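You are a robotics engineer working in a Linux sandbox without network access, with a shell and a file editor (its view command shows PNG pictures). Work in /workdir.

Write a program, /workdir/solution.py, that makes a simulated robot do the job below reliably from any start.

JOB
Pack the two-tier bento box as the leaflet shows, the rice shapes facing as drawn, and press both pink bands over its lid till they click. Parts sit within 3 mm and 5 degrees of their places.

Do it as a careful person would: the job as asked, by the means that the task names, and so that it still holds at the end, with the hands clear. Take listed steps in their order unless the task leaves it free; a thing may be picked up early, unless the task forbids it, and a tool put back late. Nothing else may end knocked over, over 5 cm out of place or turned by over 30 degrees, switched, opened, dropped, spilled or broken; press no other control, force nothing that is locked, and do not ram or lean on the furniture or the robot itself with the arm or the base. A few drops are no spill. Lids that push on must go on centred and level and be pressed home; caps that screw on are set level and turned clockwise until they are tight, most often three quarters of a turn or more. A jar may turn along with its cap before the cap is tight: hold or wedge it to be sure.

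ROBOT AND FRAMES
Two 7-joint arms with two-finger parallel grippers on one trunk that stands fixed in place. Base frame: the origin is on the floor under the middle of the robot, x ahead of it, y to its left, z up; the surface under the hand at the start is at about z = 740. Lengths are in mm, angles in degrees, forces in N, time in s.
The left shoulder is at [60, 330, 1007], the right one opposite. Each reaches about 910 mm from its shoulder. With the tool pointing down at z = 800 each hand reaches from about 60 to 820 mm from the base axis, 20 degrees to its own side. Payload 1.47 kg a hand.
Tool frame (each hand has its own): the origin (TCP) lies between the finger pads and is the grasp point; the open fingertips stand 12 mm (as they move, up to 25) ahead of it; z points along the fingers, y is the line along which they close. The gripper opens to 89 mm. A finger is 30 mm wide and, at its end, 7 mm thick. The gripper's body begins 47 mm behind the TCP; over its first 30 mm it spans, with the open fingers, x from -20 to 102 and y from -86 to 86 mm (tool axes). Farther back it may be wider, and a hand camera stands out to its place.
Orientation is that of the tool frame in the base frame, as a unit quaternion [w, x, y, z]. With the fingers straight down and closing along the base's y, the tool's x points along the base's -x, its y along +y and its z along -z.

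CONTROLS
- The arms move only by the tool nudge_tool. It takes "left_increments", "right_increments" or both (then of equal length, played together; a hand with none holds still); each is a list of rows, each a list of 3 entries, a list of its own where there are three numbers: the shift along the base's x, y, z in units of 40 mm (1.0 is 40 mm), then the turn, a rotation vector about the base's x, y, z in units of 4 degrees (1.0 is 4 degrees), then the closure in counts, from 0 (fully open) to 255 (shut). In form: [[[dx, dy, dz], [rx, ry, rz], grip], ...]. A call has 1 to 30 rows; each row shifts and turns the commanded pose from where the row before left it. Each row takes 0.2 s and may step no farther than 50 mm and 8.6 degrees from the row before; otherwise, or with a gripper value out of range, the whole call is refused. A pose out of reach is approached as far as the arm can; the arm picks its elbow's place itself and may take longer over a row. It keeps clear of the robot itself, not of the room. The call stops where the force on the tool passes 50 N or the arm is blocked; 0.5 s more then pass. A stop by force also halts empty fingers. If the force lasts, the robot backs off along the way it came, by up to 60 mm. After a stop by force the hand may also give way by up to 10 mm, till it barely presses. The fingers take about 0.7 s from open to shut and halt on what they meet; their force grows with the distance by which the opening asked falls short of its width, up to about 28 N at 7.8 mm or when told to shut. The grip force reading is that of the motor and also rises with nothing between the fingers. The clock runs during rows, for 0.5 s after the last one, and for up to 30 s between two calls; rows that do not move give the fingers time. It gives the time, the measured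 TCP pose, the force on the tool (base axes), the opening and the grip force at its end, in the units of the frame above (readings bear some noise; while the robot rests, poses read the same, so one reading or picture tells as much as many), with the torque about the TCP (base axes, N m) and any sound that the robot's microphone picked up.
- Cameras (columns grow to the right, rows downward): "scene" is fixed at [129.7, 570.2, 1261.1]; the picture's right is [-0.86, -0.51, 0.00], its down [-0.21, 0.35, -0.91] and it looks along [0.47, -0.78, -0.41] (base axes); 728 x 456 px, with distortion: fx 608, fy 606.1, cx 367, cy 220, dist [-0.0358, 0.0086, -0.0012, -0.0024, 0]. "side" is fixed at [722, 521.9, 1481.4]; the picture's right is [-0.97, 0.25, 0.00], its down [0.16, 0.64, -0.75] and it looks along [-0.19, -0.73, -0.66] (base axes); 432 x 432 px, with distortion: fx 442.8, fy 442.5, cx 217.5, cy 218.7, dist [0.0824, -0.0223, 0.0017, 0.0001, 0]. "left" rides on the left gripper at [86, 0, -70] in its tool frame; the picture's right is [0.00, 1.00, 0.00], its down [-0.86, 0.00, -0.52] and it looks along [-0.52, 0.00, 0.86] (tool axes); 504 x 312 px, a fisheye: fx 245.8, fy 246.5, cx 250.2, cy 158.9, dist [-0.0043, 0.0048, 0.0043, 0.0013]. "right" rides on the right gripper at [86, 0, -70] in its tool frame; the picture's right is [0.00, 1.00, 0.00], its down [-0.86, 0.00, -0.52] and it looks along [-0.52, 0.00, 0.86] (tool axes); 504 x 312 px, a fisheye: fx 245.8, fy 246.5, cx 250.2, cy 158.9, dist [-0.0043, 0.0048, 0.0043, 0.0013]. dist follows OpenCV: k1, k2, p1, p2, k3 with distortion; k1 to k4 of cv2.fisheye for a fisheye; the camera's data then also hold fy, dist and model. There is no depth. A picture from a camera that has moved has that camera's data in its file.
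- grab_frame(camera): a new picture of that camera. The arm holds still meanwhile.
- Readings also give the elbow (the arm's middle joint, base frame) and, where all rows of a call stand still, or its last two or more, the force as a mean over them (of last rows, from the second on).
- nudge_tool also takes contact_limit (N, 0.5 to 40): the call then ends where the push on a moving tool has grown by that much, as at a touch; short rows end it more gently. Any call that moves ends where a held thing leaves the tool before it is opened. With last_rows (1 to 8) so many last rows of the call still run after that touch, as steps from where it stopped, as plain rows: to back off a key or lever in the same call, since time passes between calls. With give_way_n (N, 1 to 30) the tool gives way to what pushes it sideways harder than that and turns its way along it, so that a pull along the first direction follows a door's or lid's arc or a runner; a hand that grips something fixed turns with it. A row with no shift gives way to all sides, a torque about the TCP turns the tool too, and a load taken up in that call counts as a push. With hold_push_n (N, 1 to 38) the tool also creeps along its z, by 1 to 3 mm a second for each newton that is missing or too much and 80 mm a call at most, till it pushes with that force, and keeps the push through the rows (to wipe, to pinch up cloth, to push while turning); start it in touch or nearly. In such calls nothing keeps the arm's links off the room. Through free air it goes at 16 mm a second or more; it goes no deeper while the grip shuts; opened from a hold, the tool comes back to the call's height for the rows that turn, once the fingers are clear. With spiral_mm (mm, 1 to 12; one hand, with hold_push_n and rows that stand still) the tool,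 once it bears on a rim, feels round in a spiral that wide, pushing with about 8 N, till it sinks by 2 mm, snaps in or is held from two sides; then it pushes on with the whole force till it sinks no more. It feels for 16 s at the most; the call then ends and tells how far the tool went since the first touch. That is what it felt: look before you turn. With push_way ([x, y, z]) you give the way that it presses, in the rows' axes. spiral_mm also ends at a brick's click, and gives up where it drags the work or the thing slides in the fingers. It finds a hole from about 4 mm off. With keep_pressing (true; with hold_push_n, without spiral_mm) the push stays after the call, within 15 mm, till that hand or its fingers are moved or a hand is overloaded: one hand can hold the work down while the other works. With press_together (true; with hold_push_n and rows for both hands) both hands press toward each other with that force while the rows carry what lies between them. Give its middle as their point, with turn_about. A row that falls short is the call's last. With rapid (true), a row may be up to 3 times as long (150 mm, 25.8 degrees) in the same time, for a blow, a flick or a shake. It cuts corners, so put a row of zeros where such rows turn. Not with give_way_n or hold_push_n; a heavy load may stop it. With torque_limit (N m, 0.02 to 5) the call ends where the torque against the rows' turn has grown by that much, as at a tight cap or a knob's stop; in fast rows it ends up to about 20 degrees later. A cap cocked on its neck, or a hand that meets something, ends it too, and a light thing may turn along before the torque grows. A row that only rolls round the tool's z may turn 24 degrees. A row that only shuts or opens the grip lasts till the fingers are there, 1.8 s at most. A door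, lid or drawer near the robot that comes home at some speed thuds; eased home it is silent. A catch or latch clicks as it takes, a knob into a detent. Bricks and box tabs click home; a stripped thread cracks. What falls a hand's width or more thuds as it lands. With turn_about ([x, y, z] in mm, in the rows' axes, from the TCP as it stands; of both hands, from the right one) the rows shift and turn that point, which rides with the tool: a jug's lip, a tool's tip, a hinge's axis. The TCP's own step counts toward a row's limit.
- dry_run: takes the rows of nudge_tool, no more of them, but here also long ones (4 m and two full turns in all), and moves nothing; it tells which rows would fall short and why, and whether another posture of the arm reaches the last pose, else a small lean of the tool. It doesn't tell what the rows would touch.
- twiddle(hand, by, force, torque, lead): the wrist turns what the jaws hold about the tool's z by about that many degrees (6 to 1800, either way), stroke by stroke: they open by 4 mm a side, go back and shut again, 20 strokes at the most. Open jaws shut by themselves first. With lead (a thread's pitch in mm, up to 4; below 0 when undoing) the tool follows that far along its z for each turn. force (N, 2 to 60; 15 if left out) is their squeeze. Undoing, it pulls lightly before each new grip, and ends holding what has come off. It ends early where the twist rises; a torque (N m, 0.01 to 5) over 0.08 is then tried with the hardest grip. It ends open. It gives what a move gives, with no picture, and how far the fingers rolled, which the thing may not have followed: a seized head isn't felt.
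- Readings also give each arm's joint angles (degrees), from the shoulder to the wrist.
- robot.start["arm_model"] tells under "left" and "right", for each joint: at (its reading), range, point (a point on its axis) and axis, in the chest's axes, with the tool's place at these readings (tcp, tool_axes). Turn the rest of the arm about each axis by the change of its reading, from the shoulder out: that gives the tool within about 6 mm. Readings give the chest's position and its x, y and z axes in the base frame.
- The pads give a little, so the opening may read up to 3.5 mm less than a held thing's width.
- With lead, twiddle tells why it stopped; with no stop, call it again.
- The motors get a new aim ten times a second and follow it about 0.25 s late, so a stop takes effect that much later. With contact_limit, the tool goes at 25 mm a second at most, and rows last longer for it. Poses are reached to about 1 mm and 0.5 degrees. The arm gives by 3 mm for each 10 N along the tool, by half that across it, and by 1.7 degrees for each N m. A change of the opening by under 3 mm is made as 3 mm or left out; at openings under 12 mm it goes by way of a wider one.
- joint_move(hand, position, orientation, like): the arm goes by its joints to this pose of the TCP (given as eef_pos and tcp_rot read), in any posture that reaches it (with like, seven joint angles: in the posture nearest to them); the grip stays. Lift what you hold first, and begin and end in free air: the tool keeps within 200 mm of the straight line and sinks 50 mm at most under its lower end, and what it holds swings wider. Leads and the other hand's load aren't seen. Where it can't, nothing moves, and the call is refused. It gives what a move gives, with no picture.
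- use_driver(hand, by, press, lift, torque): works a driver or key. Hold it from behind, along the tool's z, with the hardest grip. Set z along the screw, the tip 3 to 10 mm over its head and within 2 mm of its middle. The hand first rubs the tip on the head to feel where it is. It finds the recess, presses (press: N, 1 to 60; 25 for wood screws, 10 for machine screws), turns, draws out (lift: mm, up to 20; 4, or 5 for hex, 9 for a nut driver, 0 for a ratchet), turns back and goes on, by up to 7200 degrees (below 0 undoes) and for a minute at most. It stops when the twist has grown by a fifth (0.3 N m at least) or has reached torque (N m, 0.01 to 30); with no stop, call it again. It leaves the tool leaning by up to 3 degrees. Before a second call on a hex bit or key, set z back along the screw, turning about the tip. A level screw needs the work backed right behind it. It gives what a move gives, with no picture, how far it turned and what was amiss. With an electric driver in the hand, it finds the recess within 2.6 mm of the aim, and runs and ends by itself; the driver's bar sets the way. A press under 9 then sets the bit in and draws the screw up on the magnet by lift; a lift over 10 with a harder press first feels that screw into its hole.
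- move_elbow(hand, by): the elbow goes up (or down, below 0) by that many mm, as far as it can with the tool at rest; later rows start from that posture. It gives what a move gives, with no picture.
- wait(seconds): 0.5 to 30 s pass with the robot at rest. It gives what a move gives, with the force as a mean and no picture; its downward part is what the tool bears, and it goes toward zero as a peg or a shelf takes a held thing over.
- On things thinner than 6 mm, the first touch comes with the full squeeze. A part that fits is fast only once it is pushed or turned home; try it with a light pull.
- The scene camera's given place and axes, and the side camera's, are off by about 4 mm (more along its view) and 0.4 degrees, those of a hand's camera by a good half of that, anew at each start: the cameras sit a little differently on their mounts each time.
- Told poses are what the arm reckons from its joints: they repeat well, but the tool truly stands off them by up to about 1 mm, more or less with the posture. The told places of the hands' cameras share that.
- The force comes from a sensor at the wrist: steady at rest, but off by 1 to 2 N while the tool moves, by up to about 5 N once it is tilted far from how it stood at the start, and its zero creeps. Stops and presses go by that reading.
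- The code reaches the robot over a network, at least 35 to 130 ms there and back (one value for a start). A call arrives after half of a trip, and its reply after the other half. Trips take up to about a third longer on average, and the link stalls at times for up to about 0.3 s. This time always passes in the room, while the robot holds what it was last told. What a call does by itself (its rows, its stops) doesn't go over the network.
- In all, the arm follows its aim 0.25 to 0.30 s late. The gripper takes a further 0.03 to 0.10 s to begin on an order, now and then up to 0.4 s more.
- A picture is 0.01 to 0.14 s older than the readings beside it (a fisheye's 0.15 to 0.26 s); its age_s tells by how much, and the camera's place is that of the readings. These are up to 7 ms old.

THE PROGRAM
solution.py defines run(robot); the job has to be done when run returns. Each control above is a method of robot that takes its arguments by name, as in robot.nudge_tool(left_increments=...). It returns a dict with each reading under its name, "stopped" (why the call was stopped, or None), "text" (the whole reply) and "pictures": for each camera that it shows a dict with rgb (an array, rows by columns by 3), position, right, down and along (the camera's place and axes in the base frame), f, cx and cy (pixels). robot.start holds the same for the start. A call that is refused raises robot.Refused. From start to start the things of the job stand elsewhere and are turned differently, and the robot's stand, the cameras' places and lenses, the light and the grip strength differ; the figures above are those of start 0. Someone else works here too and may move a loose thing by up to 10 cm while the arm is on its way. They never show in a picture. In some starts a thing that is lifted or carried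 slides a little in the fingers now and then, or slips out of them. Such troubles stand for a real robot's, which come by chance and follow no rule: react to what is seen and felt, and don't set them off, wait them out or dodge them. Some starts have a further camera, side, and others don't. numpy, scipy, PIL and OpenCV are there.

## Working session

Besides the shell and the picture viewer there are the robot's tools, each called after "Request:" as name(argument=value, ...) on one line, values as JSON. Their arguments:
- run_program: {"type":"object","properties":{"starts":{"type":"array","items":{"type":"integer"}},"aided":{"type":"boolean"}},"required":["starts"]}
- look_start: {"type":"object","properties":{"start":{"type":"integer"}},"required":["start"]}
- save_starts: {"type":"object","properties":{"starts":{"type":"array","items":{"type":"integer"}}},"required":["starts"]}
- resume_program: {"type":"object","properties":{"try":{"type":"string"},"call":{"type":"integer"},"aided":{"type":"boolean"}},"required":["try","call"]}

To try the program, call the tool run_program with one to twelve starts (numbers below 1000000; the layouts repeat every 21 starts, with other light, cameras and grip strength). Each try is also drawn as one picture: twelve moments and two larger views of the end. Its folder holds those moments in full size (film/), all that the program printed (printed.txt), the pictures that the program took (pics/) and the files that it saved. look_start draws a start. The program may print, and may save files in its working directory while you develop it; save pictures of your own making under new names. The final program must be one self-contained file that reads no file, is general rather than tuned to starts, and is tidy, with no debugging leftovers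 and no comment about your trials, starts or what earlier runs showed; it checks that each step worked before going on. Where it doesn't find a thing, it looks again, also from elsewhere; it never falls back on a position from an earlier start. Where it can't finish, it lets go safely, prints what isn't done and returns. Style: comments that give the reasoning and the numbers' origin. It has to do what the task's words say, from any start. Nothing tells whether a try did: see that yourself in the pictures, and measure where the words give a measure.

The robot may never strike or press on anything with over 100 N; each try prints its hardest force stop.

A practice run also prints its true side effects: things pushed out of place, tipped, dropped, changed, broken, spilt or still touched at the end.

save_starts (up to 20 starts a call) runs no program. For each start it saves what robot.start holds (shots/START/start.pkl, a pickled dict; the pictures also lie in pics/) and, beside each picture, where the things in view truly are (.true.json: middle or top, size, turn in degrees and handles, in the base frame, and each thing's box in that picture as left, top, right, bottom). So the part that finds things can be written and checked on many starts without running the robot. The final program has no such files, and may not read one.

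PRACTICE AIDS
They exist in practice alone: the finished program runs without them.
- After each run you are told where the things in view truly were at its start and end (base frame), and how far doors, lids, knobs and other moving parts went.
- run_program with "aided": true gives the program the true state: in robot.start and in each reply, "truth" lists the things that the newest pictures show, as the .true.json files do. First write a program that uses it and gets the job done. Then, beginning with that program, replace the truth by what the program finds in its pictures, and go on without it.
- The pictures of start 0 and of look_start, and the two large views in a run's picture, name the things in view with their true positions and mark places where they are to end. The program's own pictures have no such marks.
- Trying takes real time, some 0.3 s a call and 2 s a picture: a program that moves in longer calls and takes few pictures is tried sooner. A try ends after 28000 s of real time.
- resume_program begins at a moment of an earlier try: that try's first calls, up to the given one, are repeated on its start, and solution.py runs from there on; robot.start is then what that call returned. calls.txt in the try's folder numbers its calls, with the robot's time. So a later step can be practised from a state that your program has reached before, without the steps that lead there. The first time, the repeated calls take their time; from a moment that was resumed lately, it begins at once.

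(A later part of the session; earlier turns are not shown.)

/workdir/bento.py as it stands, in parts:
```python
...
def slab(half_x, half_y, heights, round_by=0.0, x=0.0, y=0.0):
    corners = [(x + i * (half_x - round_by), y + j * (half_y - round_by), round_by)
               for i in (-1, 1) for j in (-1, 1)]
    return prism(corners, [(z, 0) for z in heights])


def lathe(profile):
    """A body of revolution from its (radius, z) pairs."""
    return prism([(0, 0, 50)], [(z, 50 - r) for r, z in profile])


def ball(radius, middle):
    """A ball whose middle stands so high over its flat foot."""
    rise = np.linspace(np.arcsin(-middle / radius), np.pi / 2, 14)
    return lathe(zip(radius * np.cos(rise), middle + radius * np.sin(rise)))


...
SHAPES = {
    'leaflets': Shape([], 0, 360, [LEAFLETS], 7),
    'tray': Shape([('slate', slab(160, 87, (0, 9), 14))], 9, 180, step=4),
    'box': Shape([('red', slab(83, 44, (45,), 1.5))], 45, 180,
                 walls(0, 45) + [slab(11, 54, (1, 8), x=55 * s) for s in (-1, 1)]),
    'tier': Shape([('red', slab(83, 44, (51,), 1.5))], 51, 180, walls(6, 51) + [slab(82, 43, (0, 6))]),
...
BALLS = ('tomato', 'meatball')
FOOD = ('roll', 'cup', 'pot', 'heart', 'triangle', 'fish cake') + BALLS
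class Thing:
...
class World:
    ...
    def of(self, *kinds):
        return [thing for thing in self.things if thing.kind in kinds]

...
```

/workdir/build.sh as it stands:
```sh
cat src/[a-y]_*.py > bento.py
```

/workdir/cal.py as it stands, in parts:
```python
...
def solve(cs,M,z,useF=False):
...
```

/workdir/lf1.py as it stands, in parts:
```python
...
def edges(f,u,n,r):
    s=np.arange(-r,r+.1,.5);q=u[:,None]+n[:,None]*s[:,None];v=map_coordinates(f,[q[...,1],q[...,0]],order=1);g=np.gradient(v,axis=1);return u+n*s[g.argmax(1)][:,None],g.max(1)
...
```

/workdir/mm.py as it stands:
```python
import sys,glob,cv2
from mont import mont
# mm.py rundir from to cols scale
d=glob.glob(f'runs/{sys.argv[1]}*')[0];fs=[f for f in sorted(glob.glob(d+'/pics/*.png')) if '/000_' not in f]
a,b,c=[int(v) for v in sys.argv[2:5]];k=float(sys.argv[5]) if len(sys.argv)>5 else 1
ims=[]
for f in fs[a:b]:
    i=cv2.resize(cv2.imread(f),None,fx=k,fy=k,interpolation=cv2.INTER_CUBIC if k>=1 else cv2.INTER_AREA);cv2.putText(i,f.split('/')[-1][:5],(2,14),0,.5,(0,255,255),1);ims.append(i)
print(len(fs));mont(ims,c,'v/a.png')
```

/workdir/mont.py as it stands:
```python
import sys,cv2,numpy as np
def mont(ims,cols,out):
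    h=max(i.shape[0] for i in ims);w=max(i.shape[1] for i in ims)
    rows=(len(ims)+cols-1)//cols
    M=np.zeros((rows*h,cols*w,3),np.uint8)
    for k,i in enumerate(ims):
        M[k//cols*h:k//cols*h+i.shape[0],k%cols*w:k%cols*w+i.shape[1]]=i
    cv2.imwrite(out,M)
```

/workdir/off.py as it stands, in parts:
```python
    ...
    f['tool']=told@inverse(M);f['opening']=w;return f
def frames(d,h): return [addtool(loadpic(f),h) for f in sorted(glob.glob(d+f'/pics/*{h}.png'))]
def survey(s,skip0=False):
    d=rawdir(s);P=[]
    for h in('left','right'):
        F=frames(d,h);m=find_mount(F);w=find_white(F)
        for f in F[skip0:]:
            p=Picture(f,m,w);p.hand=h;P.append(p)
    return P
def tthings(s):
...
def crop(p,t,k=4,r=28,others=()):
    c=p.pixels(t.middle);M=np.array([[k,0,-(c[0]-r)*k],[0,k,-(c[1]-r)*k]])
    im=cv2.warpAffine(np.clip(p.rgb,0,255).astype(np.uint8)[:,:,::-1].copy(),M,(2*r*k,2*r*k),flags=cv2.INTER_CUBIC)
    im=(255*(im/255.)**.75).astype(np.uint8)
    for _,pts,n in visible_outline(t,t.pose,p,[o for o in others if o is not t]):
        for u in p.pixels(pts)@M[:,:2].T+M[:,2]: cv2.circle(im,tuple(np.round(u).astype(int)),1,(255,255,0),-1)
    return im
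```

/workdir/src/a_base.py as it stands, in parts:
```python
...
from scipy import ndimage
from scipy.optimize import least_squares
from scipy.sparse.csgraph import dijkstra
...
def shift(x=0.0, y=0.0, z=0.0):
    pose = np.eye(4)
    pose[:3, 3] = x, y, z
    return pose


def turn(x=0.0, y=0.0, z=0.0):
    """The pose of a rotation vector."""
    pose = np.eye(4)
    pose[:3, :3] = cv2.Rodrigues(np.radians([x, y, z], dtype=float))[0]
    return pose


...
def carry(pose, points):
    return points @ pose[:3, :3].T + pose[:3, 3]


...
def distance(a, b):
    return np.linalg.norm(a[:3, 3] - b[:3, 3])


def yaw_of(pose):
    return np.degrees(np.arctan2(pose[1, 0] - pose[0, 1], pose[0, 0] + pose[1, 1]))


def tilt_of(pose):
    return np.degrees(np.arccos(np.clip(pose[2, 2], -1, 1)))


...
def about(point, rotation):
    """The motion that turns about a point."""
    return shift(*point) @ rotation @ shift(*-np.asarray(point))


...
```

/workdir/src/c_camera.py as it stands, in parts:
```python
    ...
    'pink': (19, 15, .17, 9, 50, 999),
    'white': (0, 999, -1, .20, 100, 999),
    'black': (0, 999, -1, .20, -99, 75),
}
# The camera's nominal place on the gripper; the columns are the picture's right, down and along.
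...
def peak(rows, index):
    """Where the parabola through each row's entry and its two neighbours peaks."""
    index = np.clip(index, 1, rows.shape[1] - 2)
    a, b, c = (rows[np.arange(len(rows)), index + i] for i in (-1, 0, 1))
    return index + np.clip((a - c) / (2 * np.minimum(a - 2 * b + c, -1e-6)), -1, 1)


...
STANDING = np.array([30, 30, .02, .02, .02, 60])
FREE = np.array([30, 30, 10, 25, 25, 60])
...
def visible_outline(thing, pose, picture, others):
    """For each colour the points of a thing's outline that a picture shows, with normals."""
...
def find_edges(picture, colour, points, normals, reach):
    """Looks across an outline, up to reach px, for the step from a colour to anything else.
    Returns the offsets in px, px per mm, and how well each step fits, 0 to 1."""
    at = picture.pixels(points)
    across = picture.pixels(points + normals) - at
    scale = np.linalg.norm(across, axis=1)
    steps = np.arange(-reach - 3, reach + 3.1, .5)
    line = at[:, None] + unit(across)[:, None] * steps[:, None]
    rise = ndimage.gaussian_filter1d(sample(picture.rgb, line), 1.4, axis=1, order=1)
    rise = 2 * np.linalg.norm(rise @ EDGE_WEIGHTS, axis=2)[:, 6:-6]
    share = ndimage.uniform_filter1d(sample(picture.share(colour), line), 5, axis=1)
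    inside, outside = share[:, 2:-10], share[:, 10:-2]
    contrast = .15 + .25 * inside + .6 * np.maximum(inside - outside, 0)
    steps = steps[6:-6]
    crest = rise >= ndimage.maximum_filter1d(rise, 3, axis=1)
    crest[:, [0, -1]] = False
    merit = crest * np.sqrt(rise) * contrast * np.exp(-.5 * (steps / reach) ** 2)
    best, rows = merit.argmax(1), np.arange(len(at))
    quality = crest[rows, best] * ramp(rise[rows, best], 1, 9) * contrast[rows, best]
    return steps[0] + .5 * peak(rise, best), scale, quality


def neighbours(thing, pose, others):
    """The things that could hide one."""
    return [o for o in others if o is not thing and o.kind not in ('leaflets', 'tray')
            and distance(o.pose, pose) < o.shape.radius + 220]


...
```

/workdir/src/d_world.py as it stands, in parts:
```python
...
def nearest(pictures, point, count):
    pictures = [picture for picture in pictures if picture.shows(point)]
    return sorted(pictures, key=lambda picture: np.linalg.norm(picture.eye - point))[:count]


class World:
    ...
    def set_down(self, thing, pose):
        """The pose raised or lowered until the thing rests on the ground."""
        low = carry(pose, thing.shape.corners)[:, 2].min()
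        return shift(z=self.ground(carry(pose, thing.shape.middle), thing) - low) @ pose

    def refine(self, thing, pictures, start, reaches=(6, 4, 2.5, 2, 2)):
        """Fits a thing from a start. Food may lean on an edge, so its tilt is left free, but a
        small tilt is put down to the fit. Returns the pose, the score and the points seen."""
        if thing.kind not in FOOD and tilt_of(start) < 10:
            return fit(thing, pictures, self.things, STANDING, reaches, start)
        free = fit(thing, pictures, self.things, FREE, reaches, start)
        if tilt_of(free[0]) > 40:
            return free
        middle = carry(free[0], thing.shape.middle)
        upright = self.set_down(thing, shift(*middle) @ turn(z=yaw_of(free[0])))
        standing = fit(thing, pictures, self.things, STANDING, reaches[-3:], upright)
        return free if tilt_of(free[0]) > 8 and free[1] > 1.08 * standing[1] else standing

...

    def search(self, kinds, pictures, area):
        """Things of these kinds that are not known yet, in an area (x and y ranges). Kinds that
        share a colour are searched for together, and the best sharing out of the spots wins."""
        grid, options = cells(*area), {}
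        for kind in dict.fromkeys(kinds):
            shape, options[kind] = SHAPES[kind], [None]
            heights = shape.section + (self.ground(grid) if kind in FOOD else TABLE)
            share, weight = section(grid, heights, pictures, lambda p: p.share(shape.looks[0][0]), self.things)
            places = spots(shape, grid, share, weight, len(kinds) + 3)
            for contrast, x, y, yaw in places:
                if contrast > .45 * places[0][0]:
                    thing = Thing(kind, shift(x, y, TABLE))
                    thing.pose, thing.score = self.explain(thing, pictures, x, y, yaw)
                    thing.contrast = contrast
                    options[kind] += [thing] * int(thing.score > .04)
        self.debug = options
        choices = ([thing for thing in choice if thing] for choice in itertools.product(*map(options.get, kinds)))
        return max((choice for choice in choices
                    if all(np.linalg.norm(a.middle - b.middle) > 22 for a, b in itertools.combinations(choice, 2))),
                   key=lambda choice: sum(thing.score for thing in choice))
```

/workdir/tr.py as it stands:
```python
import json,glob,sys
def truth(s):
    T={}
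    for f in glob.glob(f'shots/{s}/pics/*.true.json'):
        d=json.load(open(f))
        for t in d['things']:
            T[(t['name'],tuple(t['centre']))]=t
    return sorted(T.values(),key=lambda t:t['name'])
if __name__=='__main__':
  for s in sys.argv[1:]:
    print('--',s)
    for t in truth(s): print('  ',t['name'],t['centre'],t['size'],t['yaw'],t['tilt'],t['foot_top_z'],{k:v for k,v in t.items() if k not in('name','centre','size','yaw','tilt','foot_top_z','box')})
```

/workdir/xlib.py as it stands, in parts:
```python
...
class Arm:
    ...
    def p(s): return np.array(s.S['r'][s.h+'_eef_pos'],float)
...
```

```bash
cd /workdir && python - <<'E'
s=open('src/c_camera.py').read()
a=s.index('def neighbours(')
s=s[:a]+'''class Fit:
    """edges: the share of the outline that lies on an edge. contrast: how much more of the
    thing's colour shows just inside the outline than just outside. points: how many were seen."""

    def __init__(self, pose, edges=0.0, contrast=0.0, points=0):
        self.pose, self.edges, self.contrast, self.points = pose, edges, contrast, points
        self.merit = max(contrast, 0) * edges ** .5


def fit(thing, start, pictures, others, freedom, reaches=(6, 4, 2.5, 2, 2), anchor=None, axes=np.eye(3)):
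    """Moves a pose until the thing's outlines lie on edges. The arm's told pose errs by about
    0.5 mm and 0.3 degrees, so the thing may show a little aside in each picture. It may not in
    the anchor picture: the pose then holds for the tool as it stood for that one."""
    others = [o for o in others if o is not thing and o.kind not in ('leaflets', 'tray')
              and distance(o.pose, start) < o.shape.radius + 220]
    slack = [.01 if p is anchor else .5 + .005 * np.linalg.norm(p.eye - start[:3, 3]) for p in pictures]
    frame = np.kron(np.eye(2), axes)
    prior = block_diag(frame @ np.diag(1.0 / freedom ** 2) @ frame.T, np.diag(np.repeat(slack, 3) ** -2.0))
    pose, moved = start, np.zeros(len(prior))
    for reach in reaches:
        middle, rows = carry(pose, thing.shape.middle), []
        for i, picture in enumerate(pictures):
            aside = slice(6 + 3 * i, 9 + 3 * i)
            for colour, points, normals in visible_outline(thing, shift(*moved[aside]) @ pose, picture, others):
                offset, scale, quality, contrast = find_edges(picture, colour, points, normals, reach)
                slope = np.zeros((len(points), len(moved)))
                slope[:, :3] = slope[:, aside] = normals
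                slope[:, 3:6] = np.radians(np.cross(points - middle, normals))
                rows.append(np.c_[offset, quality, contrast, slope * scale[:, None]])
        if not rows:
            return Fit(pose)
        rows = np.vstack(rows)
        (offset, quality, contrast), slope, step = rows.T[:3], rows[:, 3:], np.zeros(len(moved))
        for spread in np.array([1, .6, .35, .25]) * reach:
            # Neighbouring points share their errors, so each counts as good to 2 px only.
            weight = quality / (1 + ((offset - slope @ step) / spread) ** 2) / 4
            step = np.linalg.solve(slope.T * weight @ slope + prior, slope.T * weight @ offset - prior @ moved)
        moved += step
        pose = shift(*step[:3]) @ about(middle, turn(*step[3:6])) @ pose
    on_edge = quality * np.exp(-.5 * ((offset - slope @ step) / .7) ** 2)
    return Fit(pose, on_edge.mean(), contrast.sum() / (len(rows) + 10), len(rows))
'''
s=s.replace('''    Returns the offsets in px, px per mm, and how well each step fits, 0 to 1."""''','''    Returns the offsets in px, px per mm, how well each step fits, and the colour's step at the
    outline itself, both 0 to 1."""''')
s=s.replace('''    return steps[0] + .5 * peak(rise, best), scale, quality
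''','''    return steps[0] + .5 * peak(rise, best), scale, quality, (inside - outside)[:, len(steps) // 2]
''')
open('src/c_camera.py','w').write(s)
s=open('src/a_base.py').read()
s=s.replace("from scipy.optimize","from scipy.linalg import block_diag\nfrom scipy.optimize")
open('src/a_base.py','w').write(s)
s=open('src/d_world.py').read()
a=s.index('    def refine(');b=s.index('    def search(')
s=s[:a]+'''    def refine(self, thing, start, pictures, anchor=None, reaches=(6, 4, 2.5, 2, 2)):
        """Fits a thing from a start. Food may lean on an edge, so its tilt is left free, but a
        small tilt is put down to the fit."""
        if thing.kind in BALLS or thing.kind not in FOOD and tilt_of(start) < 10:
            return fit(thing, start, pictures, self.things, STANDING, reaches, anchor)
        free = fit(thing, start, pictures, self.things, FREE, reaches, anchor)
        if tilt_of(free.pose) > 40:
            return free
        upright = self.set_down(thing, shift(*carry(free.pose, thing.shape.middle)) @ turn(z=yaw_of(free.pose)))
        standing = fit(thing, upright, pictures, self.things, STANDING, reaches[-3:], anchor)
        return free if tilt_of(free.pose) > 8 and free.merit > 1.05 * standing.merit else standing

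    def explain(self, thing, pictures, x, y, yaw):
        """The best fit for a thing at a spot, standing or fallen over."""
        shape, rolls, lying = thing.shape, [0], []
        if thing.kind in FOOD and thing.kind not in BALLS:
            rolls = np.arange(0, shape.repeat or 1, 60)
            lying = [turn(z=way) @ turn(x=90) @ turn(z=roll) for way in range(0, 360, 60) for roll in rolls]
        standing, lying = ([self.set_down(thing, shift(x, y) @ t @ shift(*-shape.middle)) for t in turns]
                           for turns in ([turn(z=yaw + roll) for roll in rolls], lying))
        pictures = nearest(pictures, carry(standing[0], shape.middle), 8)

        def best(starts, count):
            rough = [fit(thing, start, pictures[:3], self.things, STANDING, (9, 6, 3, 2)) for start in starts]
            return sorted(rough, key=lambda result: -result.merit)[:count]

        return max((self.refine(thing, rough.pose, pictures) for rough in best(standing, 3) + best(lying, 1)),
                   key=lambda result: result.merit * (1 if tilt_of(result.pose) < 40 else .9))

'''+s[b:]
s=s.replace('''                    thing.pose, thing.score = self.explain(thing, pictures, x, y, yaw)
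''','''                    best = self.explain(thing, pictures, x, y, yaw)
                    thing.pose, thing.score = best.pose, best.merit
''')
open('src/d_world.py','w').write(s)
E
sh build.sh; export OMP_NUM_THREADS=1 OPENBLAS_NUM_THREADS=1; python det.py
```

```text
== 1 wall -483.0 leaf [ 860. -339.] heart(0.31/0.52 @[541. 268.]) meatball(0.08/0.13 @[ 245. -348.]) 18s
== 0 wall -583.0 leaf [ 860. -437.] pot[0.26 t106] !!cup[0.64 t112/0 e1 @[ 752. -360.] y68/-114.0] 18s
== 3 wall -483.0 leaf [ 864. -327.] heart(0.30/0.48 @[540. 266.]) 17s
== 2 wall -583.0 leaf [ 862. -437.] pot[0.23 t98] 20s
== 5 wall -483.0 leaf [ 876. -293.] pot[0.21 t132] !!heart[0.64 t19/20 e6 @[ 856. -398.] y136/10.0] 16s
== 4 wall -483.0 leaf [ 868. -317.] pot[0.29 t119] 18s
== 6 wall -483.0 leaf [ 862. -337.] fish cake[0.49 t70] !!meatball[0.14 t0/0 e14 @[ 897. -392.] y5/-175.0] 16s
== 7 wall -483.0 leaf [ 868. -323.] pot[0.24 t117] 17s
== 9 wall -481.0 leaf [ 866. -317.] pot[0.13 t109] meatball(0.10/0.12 @[ 844. -377.]) 15s
== 8 wall -483.0 leaf [ 866. -323.] pot[0.27 t119] 17s
== 10 wall -483.0 leaf [ 860. -337.] heart(0.30/0.49 @[540. 267.]) !!triangle[0.38 t86/0 e4 @[ 630. -433.] y54/108.0] 17s
== 11 wall -531.0 leaf [ 862. -387.] pot[0.34 t58] meatball low 0.07 16s
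== 12 wall -483.0 leaf [ 864. -335.] pot[0.32 t57] !!heart[0.45 t0/0 e5 @[ 563. -269.] y14/-113.0]heart(0.32/0.45 @[536. 271.]) meatball(0.06/0.07 @[ 340. -457.])meatball low 0.07 16s
== 13 wall -481.0 leaf [ 862. -355.] 17s
== 14 wall -581.0 leaf [ 864. -443.] pot[0.28 t118] 17s
== 15 wall -531.0 leaf [ 866. -403.] pot[0.24 t117] fish cake[0.42 t69] !!meatball[0.18 t0/76 e12 @[ 860. -499.] y-13/61.0] 16s
== 16 wall -481.0 leaf [ 864. -259.] fish cake[0.42 t124] 16s
== 17 wall -483.0 leaf [ 860. -337.] meatball(0.08/0.09 @[676. 313.])meatball low 0.09 14s
== 19 wall -481.0 leaf [ 870. -335.] 16s
== 18 wall -481.0 leaf [ 862. -337.] 16s
== 20 wall -481.0 leaf [ 860. -337.] pot[0.29 t57] 15s
```

```bash
cd /workdir && cat > t.py <<'E'
from off import *
R=pickle.load(open('worlds.pkl','rb'));ims=[]
for s,kind,xy in [(0,'pot',None),(4,'pot',None),(11,'pot',None),(0,'cup',(752,-360)),(5,'heart',(856,-398)),(12,'heart',(563,-269)),(6,'fish cake',None),(10,'triangle',None),(6,'meatball',None),(15,'meatball',None),(16,'fish cake',None)]:
    P=survey(s);T=[Thing(k,p) for k,p in R[s][0]];t=min([t for t in T if t.kind==kind],key=lambda t:np.linalg.norm(t.middle[:2]-(xy or (0,0))))
    Q=nearest(P,t.middle,7)
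    for i in range(7): ims.append(crop(Q[min(i,len(Q)-1)],t,k=3,r=30,others=[o for o in T if o.kind not in('leaflets','tray')]))
mont(ims,7,'v/a.png')
E
python t.py
```

```text
(no output)
```

View /workdir/v/a.png

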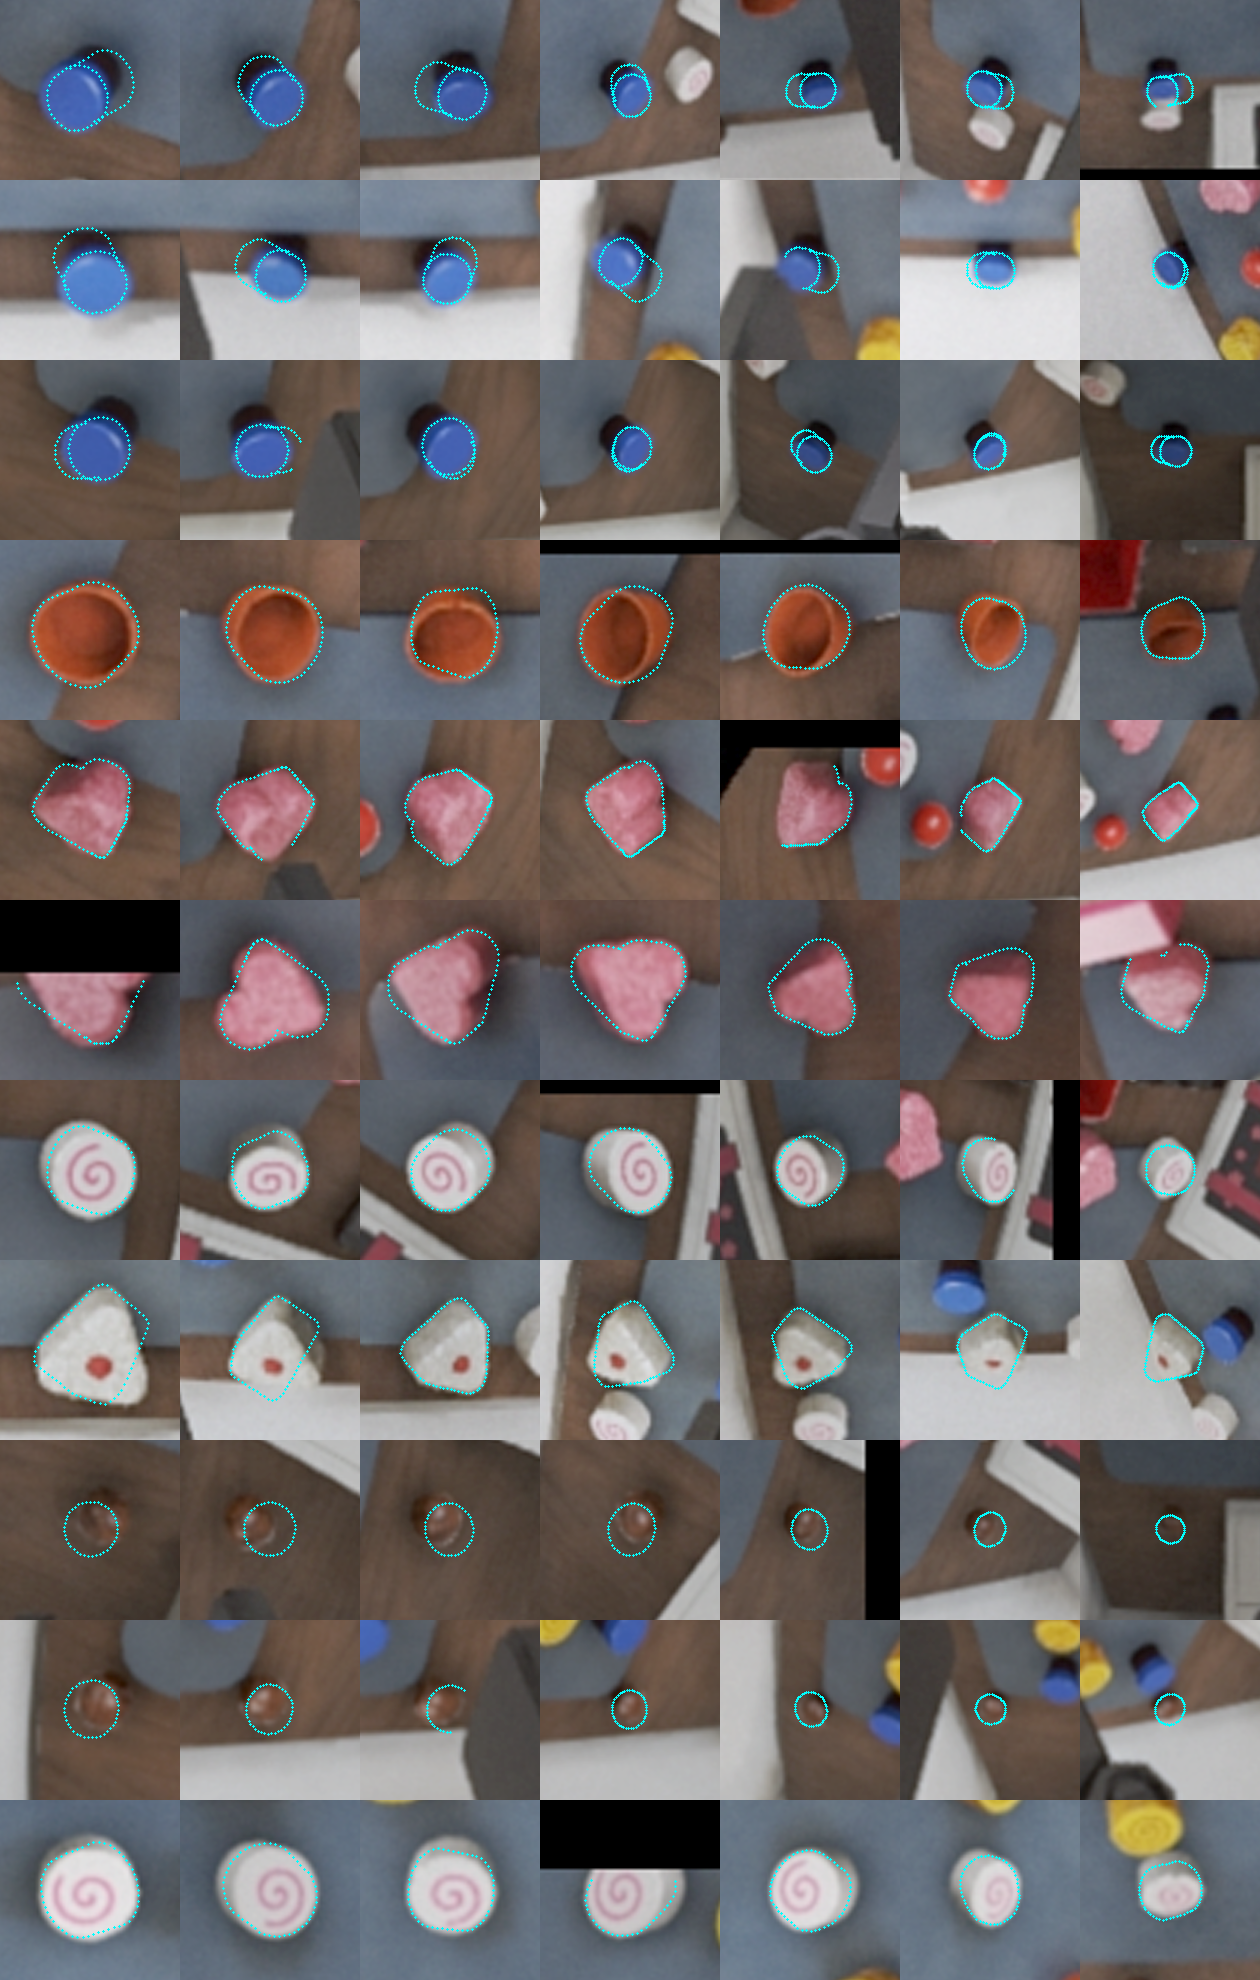

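```bash
cd /workdir && cat > t.py <<'E'
from off import *
ims=[]
d=glob.glob('runs/006*')[0]
for h in('left','right'):
    for f in sorted(glob.glob(d+f'/pics/*{h}.png'))[1:]:
        im=cv2.imread(f);cv2.putText(im,f.split('/')[-1][:5],(2,14),0,.5,(0,255,255),1);ims.append(im)
print(len(ims));mont([cv2.resize(i,None,fx=.75,fy=.75,interpolation=cv2.INTER_AREA) for i in ims],4,'v/a.png')
E
python t.py
```

```text
16
```

View /workdir/v/a.png

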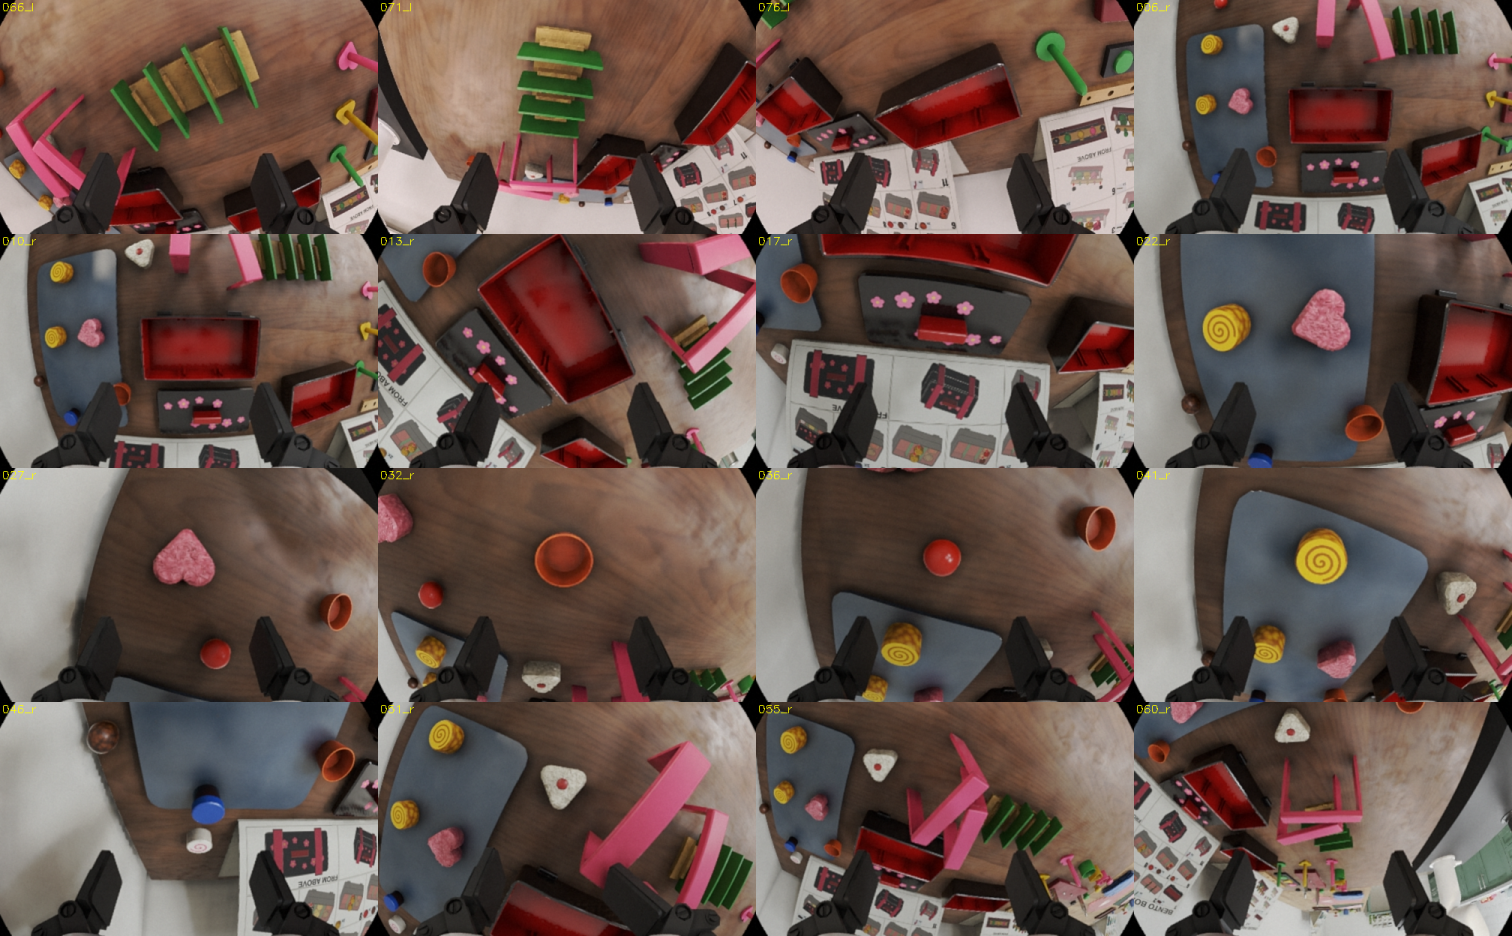

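```bash
cd /workdir && python - <<'E'
s=open('src/c_camera.py').read()
s=s.replace("""    'white': (0, 999, -1, .20, 100, 999),
    'black': (0, 999, -1, .20, -99, 75),
""","""    'white': (0, 999, -1, .20, 80, 999),
    'black': (0, 999, -1, .20, -99, 85),
    'sauce': (0, 999, -1, 9, -99, 36),
""")
open('src/c_camera.py','w').write(s)
E
sh build.sh; cat > dims.py <<'E'
from off import *
import bento
from scipy.optimize import minimize
R=pickle.load(open('worlds.pkl','rb'))
M={
'pot':(lambda r,z1,h,rb,r0:[('blue',lathe([(r,z1),(r,h-1),(r-1,h)])),('sauce',lathe([(r0,0),(rb,z1)]))],[14,22,31,12.5,12]),
'fish cake':(lambda r,h,c:[('white',lathe([(r-abs(c),0),(r,abs(c)),(r,h-abs(c)),(r-abs(c),h)]))],[16.5,20,1]),
'roll':(lambda r,h,c:[('yellow',lathe([(r-abs(c),0),(r,abs(c)),(r,h-abs(c)),(r-abs(c),h)]))],[17.7,26,1.5]),
'cup':(lambda r0,r,h:[('orange',lathe([(r0,0),(r,h)]))],[15.5,19.5,20]),
'tomato':(lambda r,m:[('tomato',ball(r,min(m,r-.1)))],[13.3,11]),
'meatball':(lambda r,m:[('brown',ball(r,min(m,r-.1)))],[13.5,11.3]),
'box':(lambda a,b,h:[('red',slab(a,b,(h,),1.5))],[83,44,45]),
'tier':(lambda a,b,h:[('red',slab(a,b,(h,),1.5))],[83,44,51]),
'lid':(lambda a,b,h,z0,ha,hb,hh:[('red',slab(ha,hb,(h,hh),1.5)),('black',slab(a,b,(z0,h),5))],[87,48,14,6,24,7,39]),
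'band':(lambda a,b,h,t,l:[('pink',slab(a,b,(h-t,h)))]+[('pink',slab(a,l,(0,h-t),y=(b-l)*s)) for s in(-1,1)],[11,53,100,8,2]),
'divider':(lambda a,b,h:[('green',slab(a,b,(0,h)))],[2,43.5,33]),
'tray':(lambda a,b,h,r:[('slate',slab(a,b,(0,h),r))],[160,87,9,14]),
}
def job(kind):
    mk,x0=M[kind];I=[]
    class S: pass
    def shape(x):
        sh=S();sh.looks=mk(*x);o=SHAPES[kind];sh.middle=o.middle;sh.radius=o.radius;return sh
    for s in range(21):
        P=survey(s);W=World();W.things=[Thing(k,p) for k,p in R[s][0]];TT=tthings(s)
        for t in (W.of(kind) if kind in('pot','fish cake','band','tray') else [t for t in TT if t.kind==kind and t.t['tilt']==0][:1]):
            Q=nearest(P,t.middle,9);oth=[o for o in W.things if np.linalg.norm(o.middle-t.middle)>15]
            if kind in('pot','fish cake'):
                t.shape=shape(x0);c=t.middle
                fs=[fit(t,shift(c[0],c[1],z),Q,oth,STANDING,(9,6,4,2)) for z in(740,749)];f=max(fs,key=lambda f:f.merit);t.pose=f.pose
                if f.merit<.15: continue
            I.append((t,Q,oth))
    I=I[:16]
    def cost(x,upd=False):
        sh=shape(x);c=[]
        for t,Q,oth in I:
            t.shape=sh;f=fit(t,t.pose,Q,oth,STANDING,(4,2.5,2));c.append(f.edges)
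            if upd: t.pose=f.pose
        return -np.mean(c)
    x=np.array(x0,float);c0=cost(x,True)
    for it in range(2):
        r=minimize(cost,x,method='Nelder-Mead',options=dict(initial_simplex=np.vstack([x,x+np.eye(len(x))*(1.5,.6)[it]]),maxfev=22*len(x),xatol=.08,fatol=1e-3));x=r.x;cost(x,True)
    print(kind,len(I),x0,x.round(2),round(c0,3),round(r.fun,3),flush=True)
from multiprocessing import Pool
with Pool(2) as p: p.map(job,sys.argv[1:] or list(M),1)
E
export OMP_NUM_THREADS=1 OPENBLAS_NUM_THREADS=1; timeout 570 python dims.py pot 'fish cake' roll cup tomato meatball box tier
```

```text
fish cake 16 [16.5, 20, 1] [16.94 20.24  0.75] -0.609 -0.658
roll 16 [17.7, 26, 1.5] [17.59 25.63  1.12] -0.832 -0.835
cup 16 [15.5, 19.5, 20] [14.64 20.33 19.83] -0.687 -0.739
tomato 16 [13.3, 11] [12.8 12.3] -0.772 -0.821
pot 16 [14, 22, 31, 12.5, 12] [14.7  17.58 27.95  9.83 12.59] -0.558 -0.697
meatball 16 [13.5, 11.3] [12.79 10.11] -0.328 -0.359
box 16 [83, 44, 45] [83.45 45.24 44.04] -0.638 -0.667
tier 16 [83, 44, 51] [83.18 44.22 50.17] -0.671 -0.674
```

```bash
cd /workdir && ls runs/015*/pics runs/016*/pics | head -80; python mm.py 016 0 16 4 .75
```

```text
runs/015_start12/pics:
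000_left.json
000_left.png
000_right.json
000_right.png
000_scene.json
000_scene.png
000_side.json
000_side.png
012_right.json
012_right.png
015_right.json
015_right.png
022_right.json
022_right.png
025_right.json
025_right.png
032_right.json
032_right.png
036_right.json
036_right.png
043_right.json
043_right.png
046_right.json
046_right.png
053_right.json
053_right.png
057_right.json
057_right.png
064_right.json
064_right.png
067_right.json
067_right.png
074_right.json
074_right.png
077_right.json
077_right.png
084_right.json
084_right.png
088_right.json
088_right.png
095_right.json
095_right.png
098_right.json
098_right.png
105_right.json
105_right.png
109_right.json
109_right.png
116_right.json
116_right.png
119_right.json
119_right.png
126_right.json
126_right.png
129_right.json
129_right.png
140_right.json
140_right.png
143_right.json
143_right.png
150_right.json
150_right.png
153_right.json
153_right.png
160_right.json
160_right.png
164_right.json
164_right.png
170_right.json
170_right.png
174_right.json
174_right.png
180_right.json
180_right.png
184_right.json
184_right.png
190_right.json
190_right.png
193_right.json
40
```

View /workdir/v/a.png

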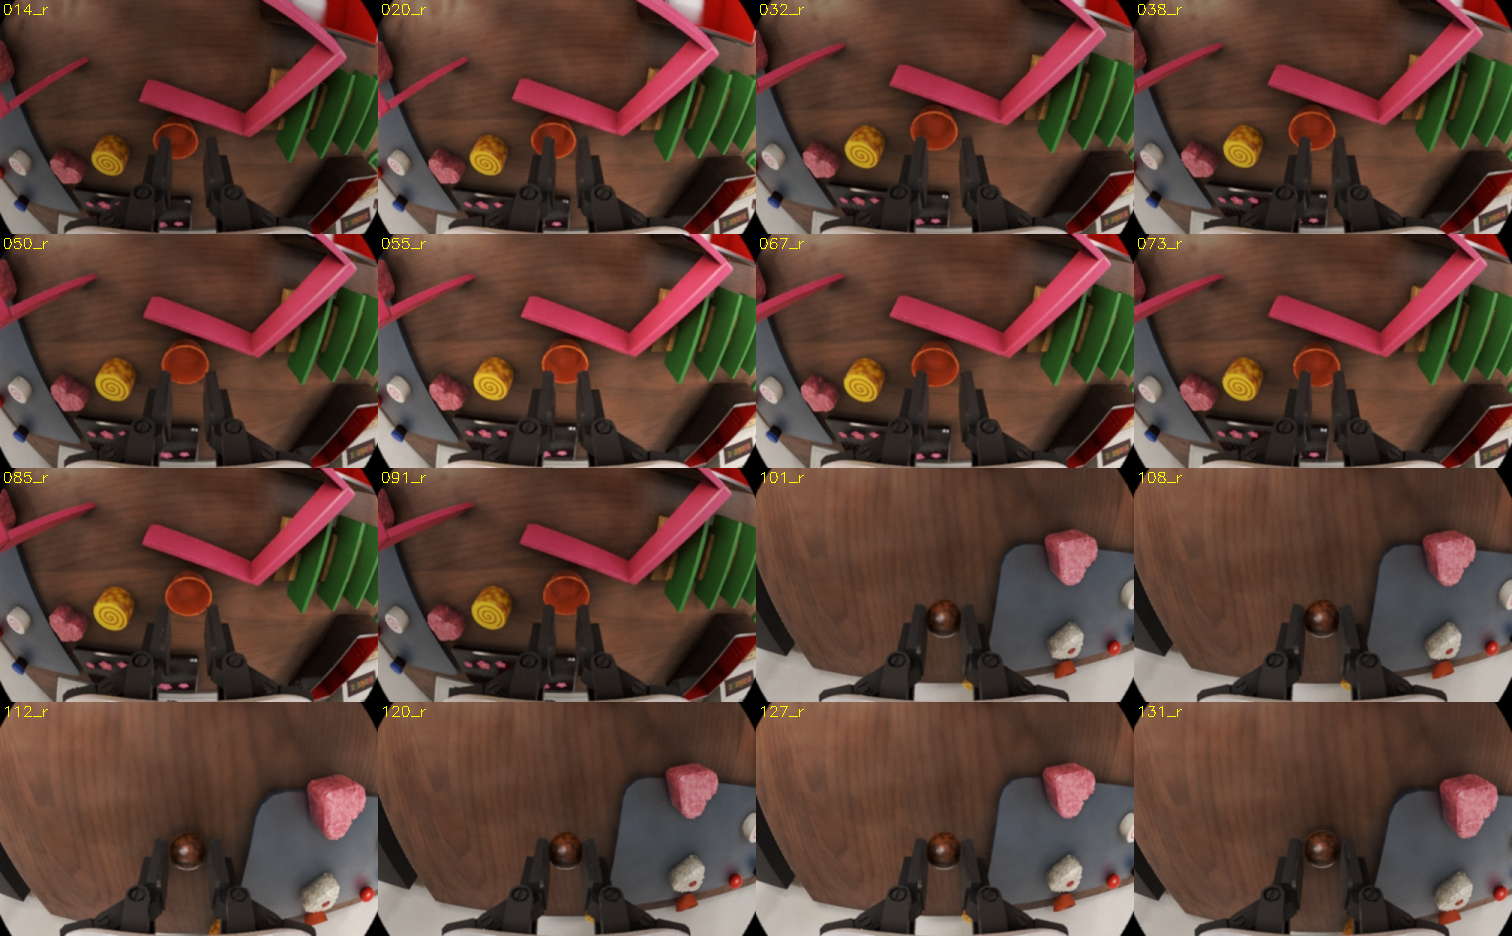

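```bash
cd /workdir
python - <<'E'
import pickle,numpy as np
for s in (0,1,2,3,5,11,14,25,33):
    d=pickle.load(open(f'/workdir/shots/{s}/start.pkl','rb'))
    print(s,d['chest position'],d['chest axes'][0],d['right_eef_pos'],d['right_tcp_rot'],d['left_eef_pos'])
print(d.keys())
E
grep -n "joint_move" runs/023*/calls.txt | head; tail -5 runs/023*/printed.txt; cat e18.py | head -40
```

```text
0 [-0.1, 0.0, 1006.9] [1.0, 0.0004, 0.0] [349.9, -471.5, 1013.5] [-0.003, -0.004, 1.0, -0.002] [462.3, -16.0, 1055.3]
1 [0.2, 0.0, 1007.1] [1.0, 0.0, 0.0] [422.4, -382.1, 1061.6] [0.001, 0.0, 1.0, -0.001] [458.2, 65.9, 1018.7]
2 [0.1, 0.1, 1006.9] [1.0, 0.0, 0.0] [395.4, -522.3, 1094.9] [0.001, 0.0, 1.0, 0.0] [462.9, 0.7, 1011.2]
3 [-0.1, -0.1, 1007.0] [1.0, 0.0004, 0.0] [459.5, -347.4, 990.5] [-0.001, 0.001, 1.0, 0.0] [455.1, 84.7, 994.8]
5 [0.1, -0.1, 1006.9] [1.0, 0.0004, 0.0] [340.6, -313.3, 1016.5] [0.0, -0.001, 1.0, -0.001] [459.9, 50.6, 1000.9]
11 [-0.1, 0.1, 1007.1] [1.0, 0.0, 0.0] [398.1, -375.2, 1067.9] [0.0, 0.0, 1.0, 0.0] [459.9, -51.3, 986.7]
14 [-0.1, -0.1, 1006.9] [1.0, 0.0004, 0.0] [356.7, -431.5, 1094.5] [0.0, 0.0, 1.0, 0.0] [461.6, -34.1, 990.4]
25 [0.1, -0.1, 1006.9] [1.0, 0.0004, 0.0] [364.6, -284.2, 1088.4] [-0.001, -0.001, 1.0, 0.0] [385.1, 72.7, 1076.9]
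33 [-0.1, 0.2, 1007.0] [1.0, 0.0004, 0.0] [443.5, -297.5, 1004.1] [0.0, -0.001, 1.0, 0.0] [459.5, 56.0, 987.6]
dict_keys(['stopped', 'text', 'time_s', 'left_eef_pos', 'left_tcp_rot', 'left_wrist_force', 'left_wrist_torque', 'left_grip_width', 'left_grasp_force', 'left_joint angles', 'left_elbow', 'right_eef_pos', 'right_tcp_rot', 'right_wrist_force', 'right_wrist_torque', 'right_grip_width', 'right_grasp_force', 'right_joint angles', 'right_elbow', 'chest position', 'chest axes', 'pictures', 'arm_model'])
2:2 6.2 s joint_move
3:3 8.9 s joint_move
8:8 15.9 s joint_move
13:13 20.5 s joint_move
18:18 25.2 s joint_move
23:23 29.8 s joint_move
28:28 33.8 s joint_move
33:33 37.9 s joint_move
38:38 42.2 s joint_move
43:43 46.5 s joint_move
def run(robot):
    S,l,r=hands(robot);r.go([400,-300,1040]);l.jump([320,380,1000],Rz(270)@DOWN)
    def V(a,t,d,y,k,off=8):
        p,R=viewpose(t,d,y,k,off)
        if a.jump(p+[0,0,130],R):
            a.go(p,R,contact_limit=6);a.look();a.by([0,0,130])
    V(r,(609,-365,775),165,-12,52);V(r,(609,-365,775),165,-40,50);V(r,(672,-337,770),150,-5,48)
    V(r,(599,-452,760),150,-60,42);V(r,(543,-427,765),150,-50,48)
    V(r,(412,-267,760),135,-70,55);V(r,(445,-184,760),135,-80,55)
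    V(r,(551,-349,775),150,-90,-15);V(r,(412,-267,767),150,-90,-23);V(r,(724,-278,765),150,0,40)
```

```bash
cd /workdir && tail -42 runs/017*/solution.py; cat runs/017*/printed.txt | cut -c1-170 | head -50
```

```text
        rows=[[list(map(float,d/n/40)),list(map(float,rv/n/4)),int(s.g)] for _ in range(n)]+[[[0,0,0],[0,0,0],int(s.g)]]*still
        p0=s.p;s.p=np.array(p,float);s.R=R
        for i in range(0,len(rows),30):
            s.S['r']=r=s.rb.nudge_tool(**{s.h+'_increments':rows[i:i+30]},**kw)
            if r['stopped']:
                u=d/max(np.linalg.norm(d),1e-9);s.p=p0+u*((s.mp-p0)@u);break
        return r['stopped']
    def by(s,d,**kw): return s.go(s.p+d,**kw)
    def grip(s,g,n=1):
        s.g=g;s.S['r']=s.rb.nudge_tool(**{s.h+'_increments':[[[0,0,0],[0,0,0],int(g)]]*n})
    def width(s,w,n=1): s.grip(int(round(np.interp(-w,[-88.8,-72,-54,-43.9,-36.7,-30,-18.7,-7.9,0],[0,50,100,130,150,170,200,230,252]))),n)
    def wait(s,t=.5): s.S['r']=s.rb.wait(seconds=t)
    def look(s,cam=None):
        s.wait();r=s.rb.grab_frame(camera=cam or s.h);s.S['truth']=r.get('truth');return r['pictures'][cam or s.h]
def hands(robot):
    S={'robot':robot,'r':robot.start,'truth':robot.start.get('truth')}
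    return S,H(S,'left'),H(S,'right')
def tru(S,name): return sorted([t for t in S['truth'] if name in t['name']],key=lambda t:t['centre'][1])
def show(S,name): print('  ',[(t['centre'],t['yaw'],t['tilt'],t['foot_top_z']) for t in tru(S,name)])
def near(S,name,p):
    t=min(tru(S,name),key=lambda t:np.hypot(t['centre'][0]-p[0],t['centre'][1]-p[1]));return t['centre'],t['yaw'],t['tilt'],t['foot_top_z'][0]
def tipz(w): return np.sqrt(55**2-(w/2-8.93)**2)-29.94
def run(robot):
    S,l,r=hands(robot)
    r.go([400,-300,1040]);l.jump([320,380,1000],Rz(270)@DOWN)
    gf=lambda:(r.w,S['r']['right_grasp_force'],float(r.F[2]),(S['r']['stopped'] or '')[:60])
    r.jump([641,-74,930],Rz(180)@DOWN);r.width(50);r.go([641,-74,775]);r.width(36);r.go([641,-74,930]);r.jump([380,-280,930],Rz(180)@DOWN);r.go([380,-280,775.5]);r.width(50);r.by([0,0,120])
    p=np.array([380,-280.])
    for lean,dep,w,e in((-45,6,23,0),(-45,6,23,2),(-33,6,23,0),(-45,8,22,0),(-33,4,24,-2),(33,6,22,0),(-45,6,26,0)):
        R=Rz(270)@Ry(lean)@DOWN
        side=1 if R[2,0]<0 else -1
        c=np.r_[p+[0,e],760-dep]-R@[15*side,0,tipz(20)]
        r.jump(c+[0,0,100],R);r.width(14);r.go(c+[0,0,20]);r.go(c,step=10);r.width(w);a=gf();r.by([0,0,30],step=10);r.by([30,0,0]);r.by([-30,0,0]);r.look();c0=near(S,'cup',p);b=gf();r.by([0,0,-29],step=10);r.width(14);r.by([0,0,30],step=10);r.look();c1=near(S,'cup',p)
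        print(lean,dep,w,a,b,c0,c1);p=np.array(c1[0][:2]);r.by([0,0,70])
    r.by([0,0,60]);r.jump([320,-300,1000],Rz(270)@DOWN)
    l.jump([706,171,900],Rz(85)@DOWN);l.width(30)
    l.go([704.3,171.4,800]);l.grip(255);l.by([0,0,20],step=10);l.go([704,171,900]);l.go([464-85,36,900],Rz(90)@DOWN);l.go([464-85,36,855])
    l.go([464-85,36,830],step=3,contact_limit=5);l.width(20);l.by([0,0,100]);l.jump([320,380,1000],Rz(270)@DOWN)
    R=Rz(-1)@Ry(-25)@DOWN;c=np.array([801,-148,770.])-R@[0,0,12]
    r.jump(c+[-40,0,120],R);r.grip(0);r.look();r.go(c-R[:,2]*40);r.look();r.go(c,step=10);r.grip(255);r.say('lid');r.by([0,0,30],step=10);r.look();show(S,'lid');r.by([-60,0,130])
    r.jump([464,36,950],Rz(-89)@R);t=np.array([464,36,860.])-r.R@[0,0,12];r.go(t+[0,0,15]);r.look();r.go(t-[0,0,20],step=3,contact_limit=6);r.say('lid on');r.grip(0);r.by([0,0,80]);r.look();show(S,'lid');show(S,'tier')
    r.jump([545,-76,930],Rz(-28.6+90)@DOWN);r.look();r.jump([540,-190,930],Rz(5+270)@DOWN);r.look();r.jump([540,-150,950],Rz(180)@DOWN);r.look()
-45 6 23 (22.8, 0.1, 0.0, '') (22.8, 0.1, -0.6, '') ([380.0, -279.0, 780.0], 65.0, 1, 769.0) ([379.0, -280.0, 750.0], 66.0, 0, 740.0)
-45 6 23 (22.8, 0.1, 1.1, '') (22.4, 0.0, -0.4, '') ([379.0, -278.0, 780.0], 68.0, 3, 769.0) ([379.0, -278.0, 750.0], 68.0, 0, 740.0)
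-33 6 23 (22.8, 0.1, 0.1, '') (22.8, 0.1, -0.2, '') ([379.0, -279.0, 780.0], 67.0, 0, 770.0) ([378.0, -279.0, 750.0], 67.0, 0, 740.0)
-45 8 22 (21.9, 0.1, 0.4, '') (21.9, 0.0, -0.3, '') ([378.0, -278.0, 780.0], 67.0, 0, 770.0) ([378.0, -278.0, 750.0], 67.0, 0, 740.0)
-33 4 24 (23.6, 0.0, 0.4, '') (23.6, 0.0, -0.3, '') ([378.0, -279.0, 780.0], 67.0, 1, 770.0) ([378.0, -278.0, 750.0], 67.0, 0, 740.0)
33 6 22 (22.4, 0.0, 0.6, '') (22.8, 0.0, 0.8, '') ([378.0, -278.0, 750.0], 67.0, 0, 740.0) ([378.0, -278.0, 750.0], 67.0, 0, 740.0)
-45 6 26 (25.7, 0.0, -0.5, '') (25.7, 0.0, -0.5, '') ([318.0, -252.0, 750.0], 79.0, 0, 740.0) ([318.0, -252.0, 750.0], 79.0, 0, 740.0)
lid r t=168.9 p=[796.4, -147.8, 782.4] F=[-0.7, 0.8, 3.3] T=[-0.32, -0.13, -0.06] w=47.9 gf=27.5  
   [([801.0, -148.0, 787.0], -91.0, 0, [767.0, 807.0])]
lid on r t=180.6 p=[464.4, 41.6, 866.9] F=[0.2, 0.2, 0.1] T=[-0.07, -0.13, 0.0] w=47.9 gf=28.3 stopped in row 9 (right hand): the force on the tool changed by as much as 
   [([464.0, 37.0, 844.0], -180.0, 0, [824.0, 863.0])]
   [([464.0, 37.0, 805.0], -180.0, 0, [779.0, 830.0])]
```

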